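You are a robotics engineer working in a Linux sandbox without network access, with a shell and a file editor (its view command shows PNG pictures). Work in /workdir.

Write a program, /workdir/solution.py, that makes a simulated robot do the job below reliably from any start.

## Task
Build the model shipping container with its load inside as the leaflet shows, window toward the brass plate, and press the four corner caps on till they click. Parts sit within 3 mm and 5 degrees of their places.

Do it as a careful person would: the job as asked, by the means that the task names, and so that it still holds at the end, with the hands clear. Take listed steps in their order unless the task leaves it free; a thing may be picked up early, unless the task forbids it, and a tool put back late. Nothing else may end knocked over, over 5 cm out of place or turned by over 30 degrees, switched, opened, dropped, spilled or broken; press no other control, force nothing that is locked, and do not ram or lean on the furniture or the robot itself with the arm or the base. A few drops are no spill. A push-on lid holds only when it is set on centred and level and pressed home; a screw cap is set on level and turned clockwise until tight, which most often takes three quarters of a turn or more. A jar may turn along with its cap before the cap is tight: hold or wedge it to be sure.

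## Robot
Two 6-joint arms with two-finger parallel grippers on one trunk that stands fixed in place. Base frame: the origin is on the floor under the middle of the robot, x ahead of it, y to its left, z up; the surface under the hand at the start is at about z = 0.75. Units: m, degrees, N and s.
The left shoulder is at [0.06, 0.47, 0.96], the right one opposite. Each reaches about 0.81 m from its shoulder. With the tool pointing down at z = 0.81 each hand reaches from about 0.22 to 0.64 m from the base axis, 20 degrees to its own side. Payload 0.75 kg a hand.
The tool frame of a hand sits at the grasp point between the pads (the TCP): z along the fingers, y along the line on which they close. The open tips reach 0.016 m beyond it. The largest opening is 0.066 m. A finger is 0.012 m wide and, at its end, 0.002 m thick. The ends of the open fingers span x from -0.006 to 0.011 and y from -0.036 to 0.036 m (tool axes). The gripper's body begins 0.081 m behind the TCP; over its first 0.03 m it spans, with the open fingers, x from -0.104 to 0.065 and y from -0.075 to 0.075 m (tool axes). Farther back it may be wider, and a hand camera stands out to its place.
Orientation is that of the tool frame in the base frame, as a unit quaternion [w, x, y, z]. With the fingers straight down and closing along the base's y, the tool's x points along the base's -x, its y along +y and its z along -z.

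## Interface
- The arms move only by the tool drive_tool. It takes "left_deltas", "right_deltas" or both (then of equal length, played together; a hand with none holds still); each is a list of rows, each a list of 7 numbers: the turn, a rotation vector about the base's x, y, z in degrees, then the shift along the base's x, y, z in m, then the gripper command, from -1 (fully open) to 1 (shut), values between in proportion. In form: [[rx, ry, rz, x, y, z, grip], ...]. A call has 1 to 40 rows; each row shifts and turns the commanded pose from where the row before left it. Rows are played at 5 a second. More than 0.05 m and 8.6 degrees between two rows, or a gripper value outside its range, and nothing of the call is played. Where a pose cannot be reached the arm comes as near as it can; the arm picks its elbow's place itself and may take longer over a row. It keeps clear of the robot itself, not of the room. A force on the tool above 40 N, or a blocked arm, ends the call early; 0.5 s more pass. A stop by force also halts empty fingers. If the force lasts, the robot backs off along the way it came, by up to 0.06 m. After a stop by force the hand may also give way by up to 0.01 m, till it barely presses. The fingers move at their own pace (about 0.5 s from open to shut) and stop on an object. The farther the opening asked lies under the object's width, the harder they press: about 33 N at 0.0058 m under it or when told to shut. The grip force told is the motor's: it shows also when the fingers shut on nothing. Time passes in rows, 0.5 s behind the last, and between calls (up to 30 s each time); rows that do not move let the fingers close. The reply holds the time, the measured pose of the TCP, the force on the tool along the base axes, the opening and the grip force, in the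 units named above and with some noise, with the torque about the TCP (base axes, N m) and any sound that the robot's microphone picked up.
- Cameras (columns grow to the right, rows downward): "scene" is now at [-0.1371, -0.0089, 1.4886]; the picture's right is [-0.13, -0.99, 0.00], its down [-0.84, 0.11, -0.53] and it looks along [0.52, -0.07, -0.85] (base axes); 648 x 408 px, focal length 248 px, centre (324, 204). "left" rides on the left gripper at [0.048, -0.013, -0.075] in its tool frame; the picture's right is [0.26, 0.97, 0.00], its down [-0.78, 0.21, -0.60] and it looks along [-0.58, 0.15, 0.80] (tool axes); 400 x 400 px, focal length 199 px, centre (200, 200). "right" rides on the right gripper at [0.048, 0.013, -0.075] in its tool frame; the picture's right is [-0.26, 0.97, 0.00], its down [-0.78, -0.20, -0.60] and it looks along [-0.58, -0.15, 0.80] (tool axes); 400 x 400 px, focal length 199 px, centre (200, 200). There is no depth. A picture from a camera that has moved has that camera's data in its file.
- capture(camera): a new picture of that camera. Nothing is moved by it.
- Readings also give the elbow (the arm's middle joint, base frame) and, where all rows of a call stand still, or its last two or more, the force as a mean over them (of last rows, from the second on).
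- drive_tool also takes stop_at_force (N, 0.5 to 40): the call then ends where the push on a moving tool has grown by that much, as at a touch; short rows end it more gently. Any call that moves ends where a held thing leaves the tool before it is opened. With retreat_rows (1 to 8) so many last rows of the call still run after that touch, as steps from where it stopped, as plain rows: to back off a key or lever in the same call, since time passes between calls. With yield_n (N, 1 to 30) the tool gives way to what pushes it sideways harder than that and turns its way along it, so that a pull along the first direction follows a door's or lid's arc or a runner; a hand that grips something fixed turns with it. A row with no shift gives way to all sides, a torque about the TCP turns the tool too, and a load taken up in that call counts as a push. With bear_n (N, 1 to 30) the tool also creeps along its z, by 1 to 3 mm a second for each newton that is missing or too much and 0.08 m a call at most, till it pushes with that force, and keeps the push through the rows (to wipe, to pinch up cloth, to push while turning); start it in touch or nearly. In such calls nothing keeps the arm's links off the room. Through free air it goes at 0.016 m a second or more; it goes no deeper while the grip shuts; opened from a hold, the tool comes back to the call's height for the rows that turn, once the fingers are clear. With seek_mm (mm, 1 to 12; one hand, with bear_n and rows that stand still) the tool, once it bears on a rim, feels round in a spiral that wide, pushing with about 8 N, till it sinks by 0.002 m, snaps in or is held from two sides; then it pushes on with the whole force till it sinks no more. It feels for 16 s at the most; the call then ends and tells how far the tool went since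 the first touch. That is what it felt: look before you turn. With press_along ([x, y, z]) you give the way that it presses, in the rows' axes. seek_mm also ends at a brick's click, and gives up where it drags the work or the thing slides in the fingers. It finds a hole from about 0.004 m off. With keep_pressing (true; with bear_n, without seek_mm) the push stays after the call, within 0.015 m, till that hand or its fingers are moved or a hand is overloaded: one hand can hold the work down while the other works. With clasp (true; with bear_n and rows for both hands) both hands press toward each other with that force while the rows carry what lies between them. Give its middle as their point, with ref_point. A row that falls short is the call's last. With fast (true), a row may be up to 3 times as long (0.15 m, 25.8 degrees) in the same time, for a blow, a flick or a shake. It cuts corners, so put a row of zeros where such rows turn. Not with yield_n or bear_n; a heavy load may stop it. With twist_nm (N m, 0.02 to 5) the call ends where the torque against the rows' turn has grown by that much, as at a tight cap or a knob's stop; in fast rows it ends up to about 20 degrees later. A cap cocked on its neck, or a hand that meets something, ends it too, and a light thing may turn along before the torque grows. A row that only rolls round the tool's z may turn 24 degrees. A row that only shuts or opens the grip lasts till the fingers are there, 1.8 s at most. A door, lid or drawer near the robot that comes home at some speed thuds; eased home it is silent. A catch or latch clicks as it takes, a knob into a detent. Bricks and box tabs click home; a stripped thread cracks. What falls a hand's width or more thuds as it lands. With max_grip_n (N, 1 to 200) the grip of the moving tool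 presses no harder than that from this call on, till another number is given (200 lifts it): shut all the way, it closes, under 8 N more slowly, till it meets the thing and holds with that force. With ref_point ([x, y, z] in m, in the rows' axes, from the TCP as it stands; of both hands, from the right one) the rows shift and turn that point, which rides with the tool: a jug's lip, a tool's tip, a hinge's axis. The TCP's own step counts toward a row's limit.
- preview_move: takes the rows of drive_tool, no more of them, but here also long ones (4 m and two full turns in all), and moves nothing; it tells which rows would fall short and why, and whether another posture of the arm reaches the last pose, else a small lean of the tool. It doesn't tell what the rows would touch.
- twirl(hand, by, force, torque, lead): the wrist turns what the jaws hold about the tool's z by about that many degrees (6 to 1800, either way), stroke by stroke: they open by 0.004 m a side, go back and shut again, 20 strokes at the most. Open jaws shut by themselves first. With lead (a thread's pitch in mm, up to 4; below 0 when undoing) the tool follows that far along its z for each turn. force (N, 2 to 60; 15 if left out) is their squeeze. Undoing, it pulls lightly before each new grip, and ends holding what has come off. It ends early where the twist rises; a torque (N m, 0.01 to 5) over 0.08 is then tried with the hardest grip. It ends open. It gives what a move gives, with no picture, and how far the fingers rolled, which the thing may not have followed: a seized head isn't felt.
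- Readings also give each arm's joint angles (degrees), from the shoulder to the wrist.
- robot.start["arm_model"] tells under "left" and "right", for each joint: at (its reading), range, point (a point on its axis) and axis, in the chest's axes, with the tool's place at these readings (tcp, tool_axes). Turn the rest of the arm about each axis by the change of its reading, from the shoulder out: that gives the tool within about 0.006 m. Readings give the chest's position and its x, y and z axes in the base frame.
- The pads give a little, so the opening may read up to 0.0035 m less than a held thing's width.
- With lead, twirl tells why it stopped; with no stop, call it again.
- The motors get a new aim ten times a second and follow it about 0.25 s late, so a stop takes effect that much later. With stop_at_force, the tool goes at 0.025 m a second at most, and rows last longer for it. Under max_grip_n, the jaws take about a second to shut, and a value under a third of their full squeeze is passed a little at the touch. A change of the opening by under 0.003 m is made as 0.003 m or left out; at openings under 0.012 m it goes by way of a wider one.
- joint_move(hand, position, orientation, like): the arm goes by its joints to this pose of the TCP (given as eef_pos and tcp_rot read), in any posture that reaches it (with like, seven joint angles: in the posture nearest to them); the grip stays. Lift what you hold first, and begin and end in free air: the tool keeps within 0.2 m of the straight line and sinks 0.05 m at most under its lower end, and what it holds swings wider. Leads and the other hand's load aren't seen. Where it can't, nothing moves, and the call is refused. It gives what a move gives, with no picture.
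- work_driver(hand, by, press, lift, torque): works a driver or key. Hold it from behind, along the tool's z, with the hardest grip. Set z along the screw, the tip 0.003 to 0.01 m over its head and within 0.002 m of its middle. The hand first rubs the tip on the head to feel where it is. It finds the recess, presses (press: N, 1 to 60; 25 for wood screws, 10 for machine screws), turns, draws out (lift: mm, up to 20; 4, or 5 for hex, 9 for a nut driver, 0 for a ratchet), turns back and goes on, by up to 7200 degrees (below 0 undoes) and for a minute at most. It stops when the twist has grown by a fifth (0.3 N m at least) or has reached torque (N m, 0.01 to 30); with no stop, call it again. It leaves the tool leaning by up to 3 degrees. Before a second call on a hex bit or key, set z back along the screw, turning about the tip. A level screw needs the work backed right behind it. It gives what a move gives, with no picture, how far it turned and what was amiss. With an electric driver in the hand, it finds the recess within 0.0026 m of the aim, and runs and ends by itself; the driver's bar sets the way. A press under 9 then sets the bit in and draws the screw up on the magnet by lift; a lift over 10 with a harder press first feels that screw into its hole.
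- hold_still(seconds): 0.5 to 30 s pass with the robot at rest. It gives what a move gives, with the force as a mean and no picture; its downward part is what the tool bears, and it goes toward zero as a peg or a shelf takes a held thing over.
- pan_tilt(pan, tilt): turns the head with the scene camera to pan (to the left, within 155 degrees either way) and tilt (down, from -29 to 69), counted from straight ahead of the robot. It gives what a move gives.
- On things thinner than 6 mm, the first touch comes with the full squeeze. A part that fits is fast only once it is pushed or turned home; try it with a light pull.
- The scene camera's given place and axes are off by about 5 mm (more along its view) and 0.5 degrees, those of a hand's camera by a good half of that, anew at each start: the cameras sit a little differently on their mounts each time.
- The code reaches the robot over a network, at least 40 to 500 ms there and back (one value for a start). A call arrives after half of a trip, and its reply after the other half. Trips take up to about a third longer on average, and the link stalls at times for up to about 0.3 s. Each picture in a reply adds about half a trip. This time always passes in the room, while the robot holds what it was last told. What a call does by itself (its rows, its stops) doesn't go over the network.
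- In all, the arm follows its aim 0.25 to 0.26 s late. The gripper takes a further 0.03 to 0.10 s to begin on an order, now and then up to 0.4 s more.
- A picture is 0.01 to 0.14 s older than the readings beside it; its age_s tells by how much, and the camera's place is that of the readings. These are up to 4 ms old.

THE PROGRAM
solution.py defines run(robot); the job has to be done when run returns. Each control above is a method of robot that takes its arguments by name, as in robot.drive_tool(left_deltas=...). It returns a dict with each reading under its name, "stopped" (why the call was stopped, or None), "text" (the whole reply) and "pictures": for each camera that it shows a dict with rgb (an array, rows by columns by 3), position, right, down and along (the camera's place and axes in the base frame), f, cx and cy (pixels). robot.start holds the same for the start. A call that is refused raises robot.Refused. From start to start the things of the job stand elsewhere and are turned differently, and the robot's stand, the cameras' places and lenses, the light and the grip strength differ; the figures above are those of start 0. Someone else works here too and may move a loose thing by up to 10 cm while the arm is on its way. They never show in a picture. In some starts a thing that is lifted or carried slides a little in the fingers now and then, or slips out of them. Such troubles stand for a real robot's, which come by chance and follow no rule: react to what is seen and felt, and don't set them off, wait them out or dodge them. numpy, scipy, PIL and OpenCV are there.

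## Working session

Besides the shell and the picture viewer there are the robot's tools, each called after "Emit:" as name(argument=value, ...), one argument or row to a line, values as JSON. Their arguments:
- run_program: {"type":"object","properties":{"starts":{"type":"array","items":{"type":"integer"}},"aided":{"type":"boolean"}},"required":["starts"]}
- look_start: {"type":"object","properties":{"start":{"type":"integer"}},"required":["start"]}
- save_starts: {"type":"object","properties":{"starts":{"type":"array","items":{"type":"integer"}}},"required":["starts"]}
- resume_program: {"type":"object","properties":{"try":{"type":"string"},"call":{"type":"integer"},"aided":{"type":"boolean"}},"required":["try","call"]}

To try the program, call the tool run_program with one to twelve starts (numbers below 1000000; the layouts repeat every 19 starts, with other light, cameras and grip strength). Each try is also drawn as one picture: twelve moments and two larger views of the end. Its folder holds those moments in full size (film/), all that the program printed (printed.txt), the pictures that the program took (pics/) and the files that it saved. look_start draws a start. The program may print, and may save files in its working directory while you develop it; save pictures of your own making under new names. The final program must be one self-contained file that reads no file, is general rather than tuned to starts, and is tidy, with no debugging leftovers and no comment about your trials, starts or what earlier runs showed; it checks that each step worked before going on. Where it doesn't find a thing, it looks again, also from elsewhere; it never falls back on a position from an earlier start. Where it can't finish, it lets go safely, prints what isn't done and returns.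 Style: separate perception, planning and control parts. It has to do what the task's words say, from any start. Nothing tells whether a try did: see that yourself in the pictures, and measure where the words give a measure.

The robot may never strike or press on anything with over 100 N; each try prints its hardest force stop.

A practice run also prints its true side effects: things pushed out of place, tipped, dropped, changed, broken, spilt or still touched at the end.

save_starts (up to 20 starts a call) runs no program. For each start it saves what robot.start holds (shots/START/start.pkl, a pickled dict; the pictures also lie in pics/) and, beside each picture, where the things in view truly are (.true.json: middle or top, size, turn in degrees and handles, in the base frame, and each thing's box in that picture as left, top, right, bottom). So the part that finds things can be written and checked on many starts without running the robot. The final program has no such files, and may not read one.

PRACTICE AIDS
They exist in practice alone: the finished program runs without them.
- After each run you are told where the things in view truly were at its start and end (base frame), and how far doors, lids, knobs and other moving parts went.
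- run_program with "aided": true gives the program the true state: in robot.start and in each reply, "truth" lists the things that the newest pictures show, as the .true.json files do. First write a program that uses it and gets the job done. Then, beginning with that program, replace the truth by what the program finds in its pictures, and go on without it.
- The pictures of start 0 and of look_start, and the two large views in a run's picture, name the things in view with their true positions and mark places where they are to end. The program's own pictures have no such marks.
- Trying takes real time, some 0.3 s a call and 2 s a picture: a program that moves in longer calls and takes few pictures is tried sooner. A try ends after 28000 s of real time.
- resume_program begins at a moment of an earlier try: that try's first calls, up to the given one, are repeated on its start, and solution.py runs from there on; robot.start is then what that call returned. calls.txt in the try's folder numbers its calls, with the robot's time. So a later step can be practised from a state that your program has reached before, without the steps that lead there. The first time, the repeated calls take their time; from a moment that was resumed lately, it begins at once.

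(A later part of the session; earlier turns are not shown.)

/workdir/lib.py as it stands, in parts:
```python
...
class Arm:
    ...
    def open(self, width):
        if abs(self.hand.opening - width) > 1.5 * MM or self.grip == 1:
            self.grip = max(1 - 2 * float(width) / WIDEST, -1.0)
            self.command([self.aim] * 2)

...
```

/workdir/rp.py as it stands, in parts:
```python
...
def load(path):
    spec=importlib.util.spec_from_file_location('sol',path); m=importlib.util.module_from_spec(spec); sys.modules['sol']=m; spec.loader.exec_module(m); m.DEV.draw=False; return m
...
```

View /workdir/tmp/end025.png

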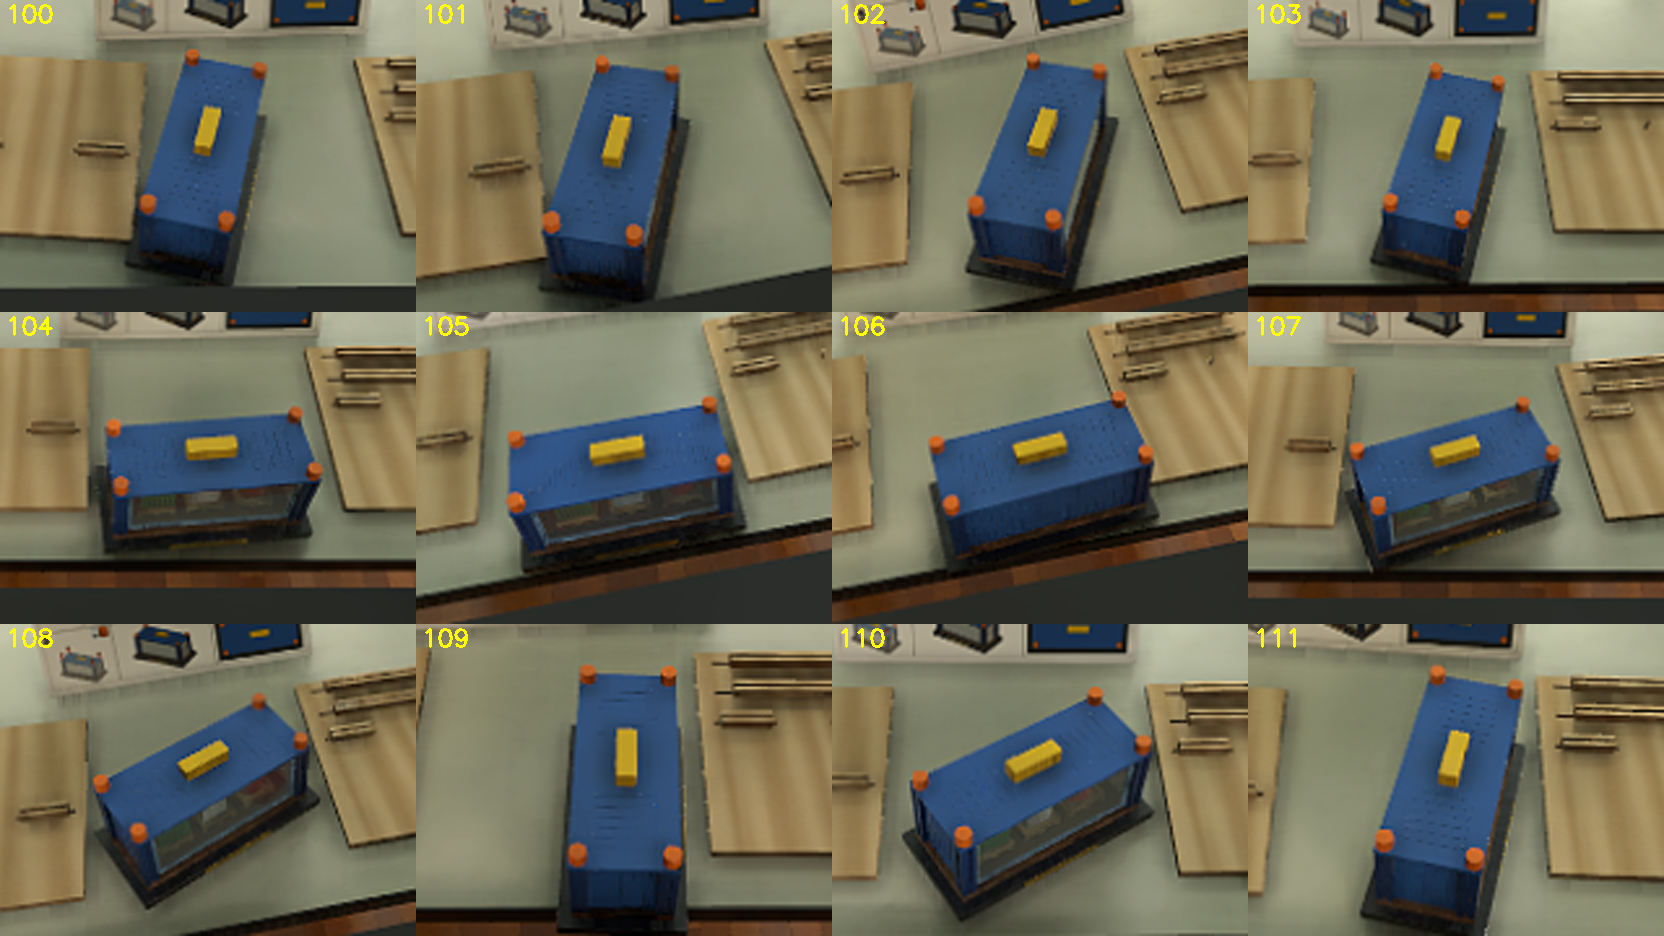

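```bash
cd /workdir && python3 - <<'EOF'
import cv2, glob, numpy as np, json, os
END={100:(357,-77),101:(353,-68),102:(400,-62),103:(397,-72),104:(341,-131),105:(326,32),106:(319,-95),107:(357,-37),108:(411,-54),109:(358,-27),110:(400,-54),111:(399,-49)}
tiles=[]
for s in range(100,112):
    fs=sorted(glob.glob(f'runs/025_start{s}/film/*.png')); row=[]
    d=json.load(open(sorted(glob.glob(f'runs/025_start{s}/pics/*scene.json'))[-1]))
    p=np.array([*END[s],820])/1e3-np.array(d['position']); z=p@d['along']; k=640/648
    u=int((d['cx']+d['f']*(p@d['right'])/z)*k); v=int((d['cy']+d['f']*(p@d['down'])/z)*k)
    best=None
    for f in fs[6:11]:
        pad=cv2.copyMakeBorder(cv2.imread(f),200,200,200,200,cv2.BORDER_CONSTANT); c=pad[v+200-60:v+200+60,u+200-80:u+200+80]
        m=c[25:95,40:120].astype(int); g=((m[...,1]>m[...,2]+25)&(m[...,1]>m[...,0]+25)).sum(); r=((m[...,2]>m[...,1]+60)&(m[...,2]>m[...,0]+60)&(m[...,1]<80)).sum()
        w=min(g,150)*min(r,100)+fs.index(f)
        if best is None or w>best[0]: best=(w,c,os.path.basename(f))
    t=cv2.resize(best[1],None,fx=2.6,fy=2.6,interpolation=cv2.INTER_CUBIC)
    cv2.putText(t,f'{s} {best[2][3:-4]}',(5,22),0,0.8,(0,255,255),2); tiles.append(t)
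cv2.imwrite('tmp/load025.png',np.vstack([np.hstack(tiles[i:i+4]) for i in (0,4,8)]))
EOF
cat runs/025_start105/printed.txt | cut -c1-300; ls runs/025_start105/pics/*.png | xargs -n1 basename | tr '\n' ' ' | cut -c1-3200; grep -n "joint_move" runs/025_start105/calls.txt
```

```text
Trouble: the right arm was stopped (stopped in row 8 (right hand): the held thing left the tool; the commanded pose is now the measured one).
The container is built.
000_left.png 000_right.png 000_scene.png 005_scene.png 007_left.png 010_left.png 013_left.png 017_scene.png 019_left.png 022_left.png 024_left.png 027_left.png 029_left.png 032_left.png 035_left.png 037_left.png 040_left.png 043_left.png 045_left.png 050_right.png 053_right.png 055_right.png 058_right.png 060_right.png 063_right.png 066_right.png 068_right.png 071_right.png 073_right.png 076_right.png 081_left.png 103_left.png 108_right.png 125_right.png 131_left.png 140_left.png 141_right.png 145_left.png 146_right.png 151_left.png 152_right.png 157_left.png 159_left.png 161_left.png 166_left.png 175_left.png 176_right.png 178_left.png 179_right.png 186_left.png 187_right.png 194_right.png 204_right.png 205_left.png 218_right.png 220_right.png 224_left.png 227_right.png 230_right.png 232_right.png 235_right.png 239_right.png 247_right.png 248_left.png 256_right.png 257_left.png 263_right.png 264_left.png 268_right.png 276_right.png 277_left.png 283_right.png 284_left.png 291_right.png 292_left.png 297_right.png 304_right.png 305_left.png 309_right.png 311_left.png 315_right.png 316_left.png 321_left.png 329_left.png 330_right.png 337_left.png 338_right.png 346_left.png 347_right.png 352_left.png 361_left.png 362_right.png 365_left.png 366_right.png 374_left.png 378_left.png 385_left.png 386_right.png 390_left.png 391_right.png 400_left.png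 404_right.png 412_right.png 413_left.png 416_right.png 417_left.png 426_right.png 429_right.png 437_right.png 438_left.png 443_right.png 444_left.png 452_right.png 456_left.png 465_left.png 466_right.png 472_left.png 473_right.png 476_left.png 477_right.png 482_left.png 490_left.png 494_right.png 504_right.png 505_left.png 509_right.png 510_left.png 512_right.png 513_left.png 517_right.png 518_left.png 522_right.png 527_right.png 530_right.png 541_right.png 542_left.png 545_right.png 546_left.png 549_right.png 550_left.png 554_right.png 559_right.png 562_right.png 571_right.png 572_left.png 575_right.png 576_left.png 579_right.png 580_left.png 585_right.png 588_right.png 591_left.png 599_left.png 602_left.png 612_left.png 615_right.png 623_right.png 626_right.png 636_right.png 640_left.png 647_left.png 648_right.png 655_left.png 656_right.png 661_left.png 662_right.png 668_right.png 675_right.png 676_left.png 678_right.png 679_left.png 689_left.png 697_left.png 698_right.png 700_left.png 701_right.png 710_right.png 717_right.png 718_left.png 720_right.png 721_left.png 729_right.png 737_right.png 738_left.png 743_right.png 744_left.png 
1:1 1.8 s joint_move
2:2 3.9 s joint_move
172:172 437.1 s joint_move
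```

View /workdir/tmp/load025.png

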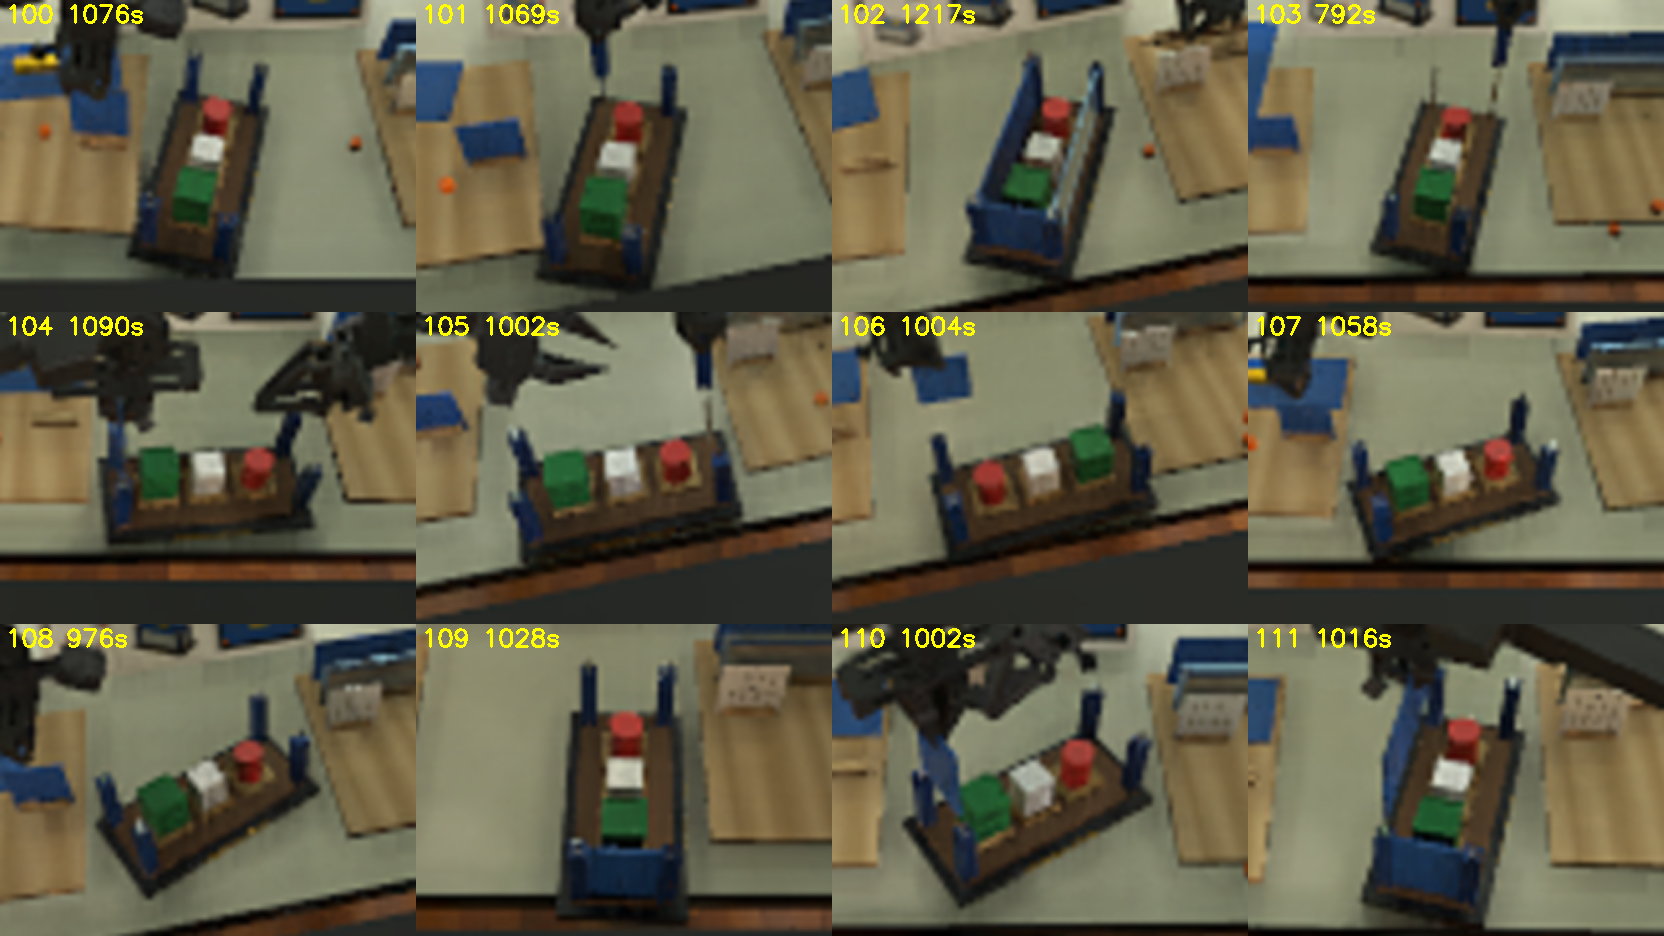

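```bash
cd /workdir && python3 - <<'EOF'
import cv2, numpy as np
names='194_right 204_right 205_left 218_right 220_right 224_left 227_right 230_right 232_right 235_right 239_right 247_right'.split()
t=[]
for n in names:
    im=cv2.imread(f'runs/025_start105/pics/{n}.png'); cv2.putText(im,n,(5,22),0,0.7,(0,255,255),2); t.append(im)
cv2.imwrite('tmp/slip105.png',np.vstack([np.hstack(t[i:i+4]) for i in (0,4,8)]))
EOF
sed -n '160,180p' runs/025_start105/calls.txt
```

```text
160 404.6 s capture
161 406.1 s drive_tool
162 409.1 s drive_tool
163 410.9 s drive_tool
164 412.7 s drive_tool
165 414.4 s drive_tool
166 417.0 s drive_tool
167 425.1 s drive_tool
168 432.8 s drive_tool
169 433.1 s capture
170 433.6 s capture
171 436.1 s drive_tool
172 437.1 s joint_move
173 439.8 s drive_tool
174 442.3 s drive_tool
175 443.9 s drive_tool
176 446.9 s drive_tool
177 452.8 s drive_tool
178 460.0 s drive_tool
179 461.4 s drive_tool
180 466.8 s drive_tool
```

View /workdir/tmp/slip105.png

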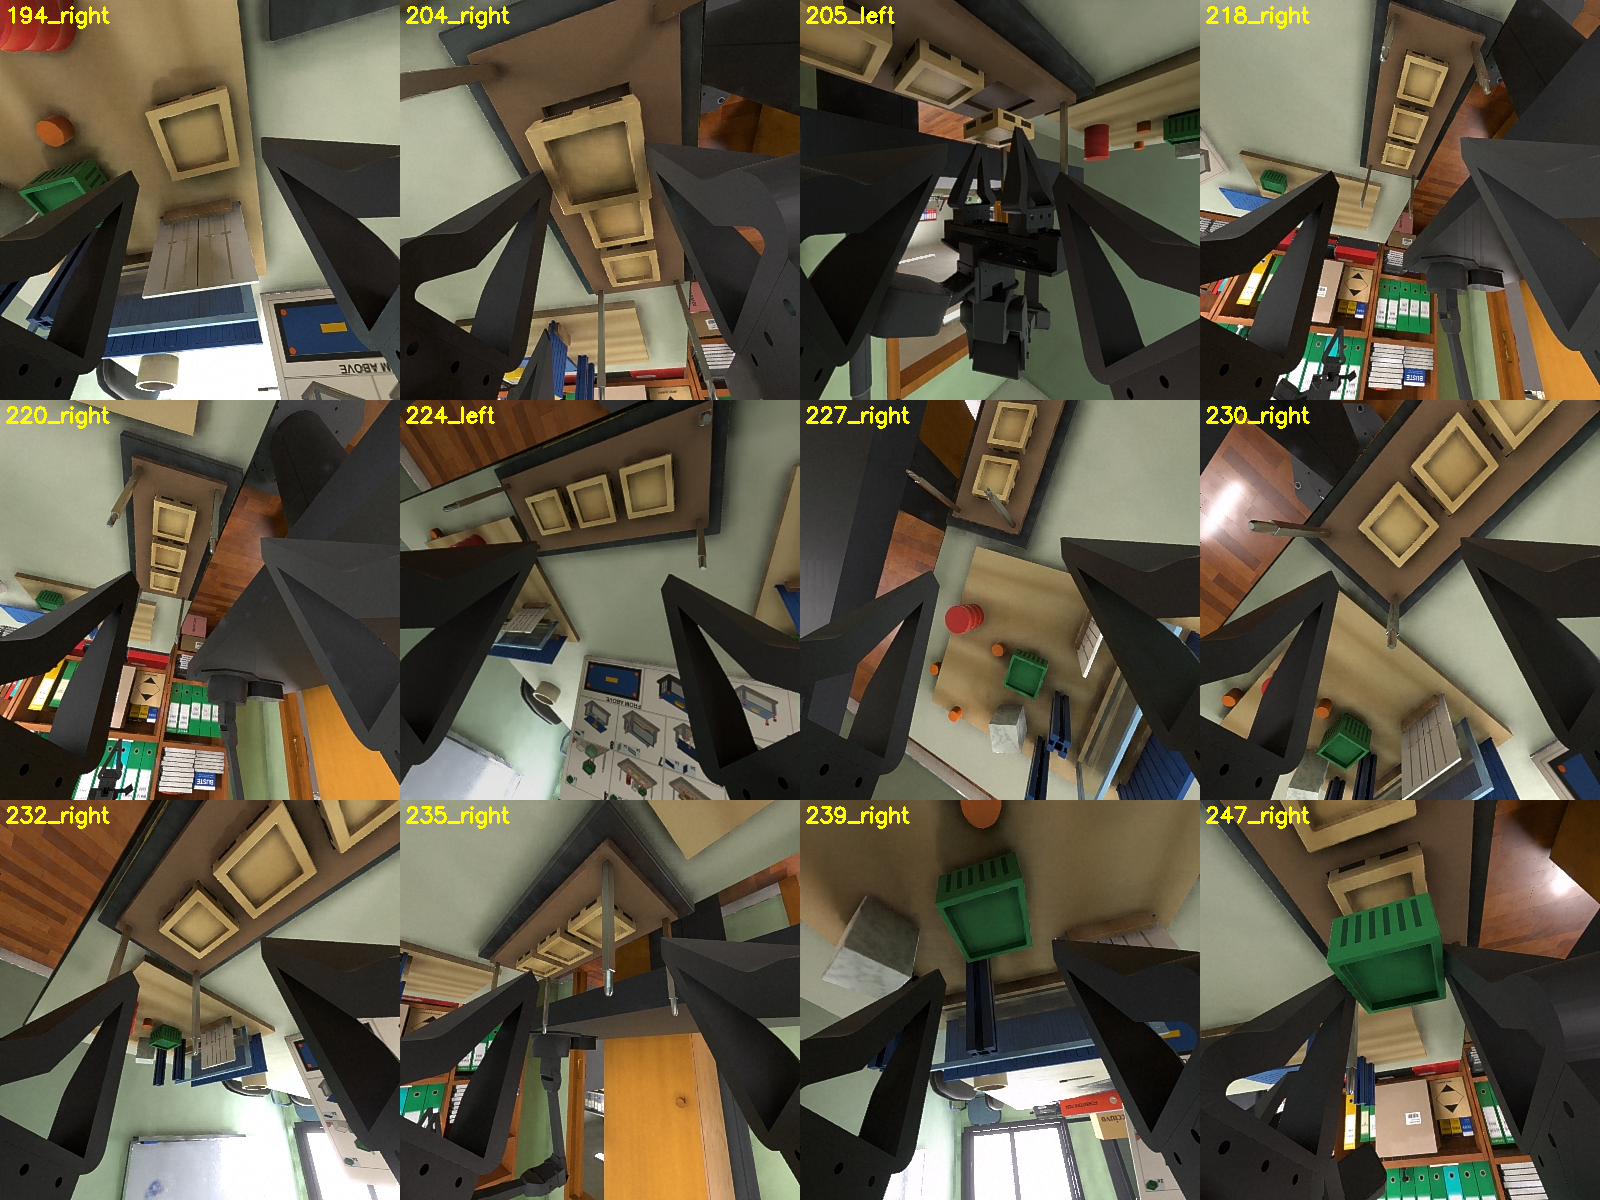

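```bash
cd /workdir && for s in $(seq 100 111); do cmp solution.py runs/025_start$s/solution.py || echo DIFF $s; done; grep -n -i "^import\|^from" solution.py; grep -c -i "note(\|truth\|pickle\|imwrite\|imread\|np.load\|todo\|batch\|start [0-9]" solution.py; wc -l solution.py
```

```text
8:import contextlib
9:import functools
10:import itertools
12:import cv2
13:import numpy as np
14:from scipy.linalg import block_diag
15:from scipy.optimize import linear_sum_assignment
16:from scipy.spatial import ConvexHull, cKDTree
17:from scipy.spatial.transform import Rotation
0
3153 solution.py
```

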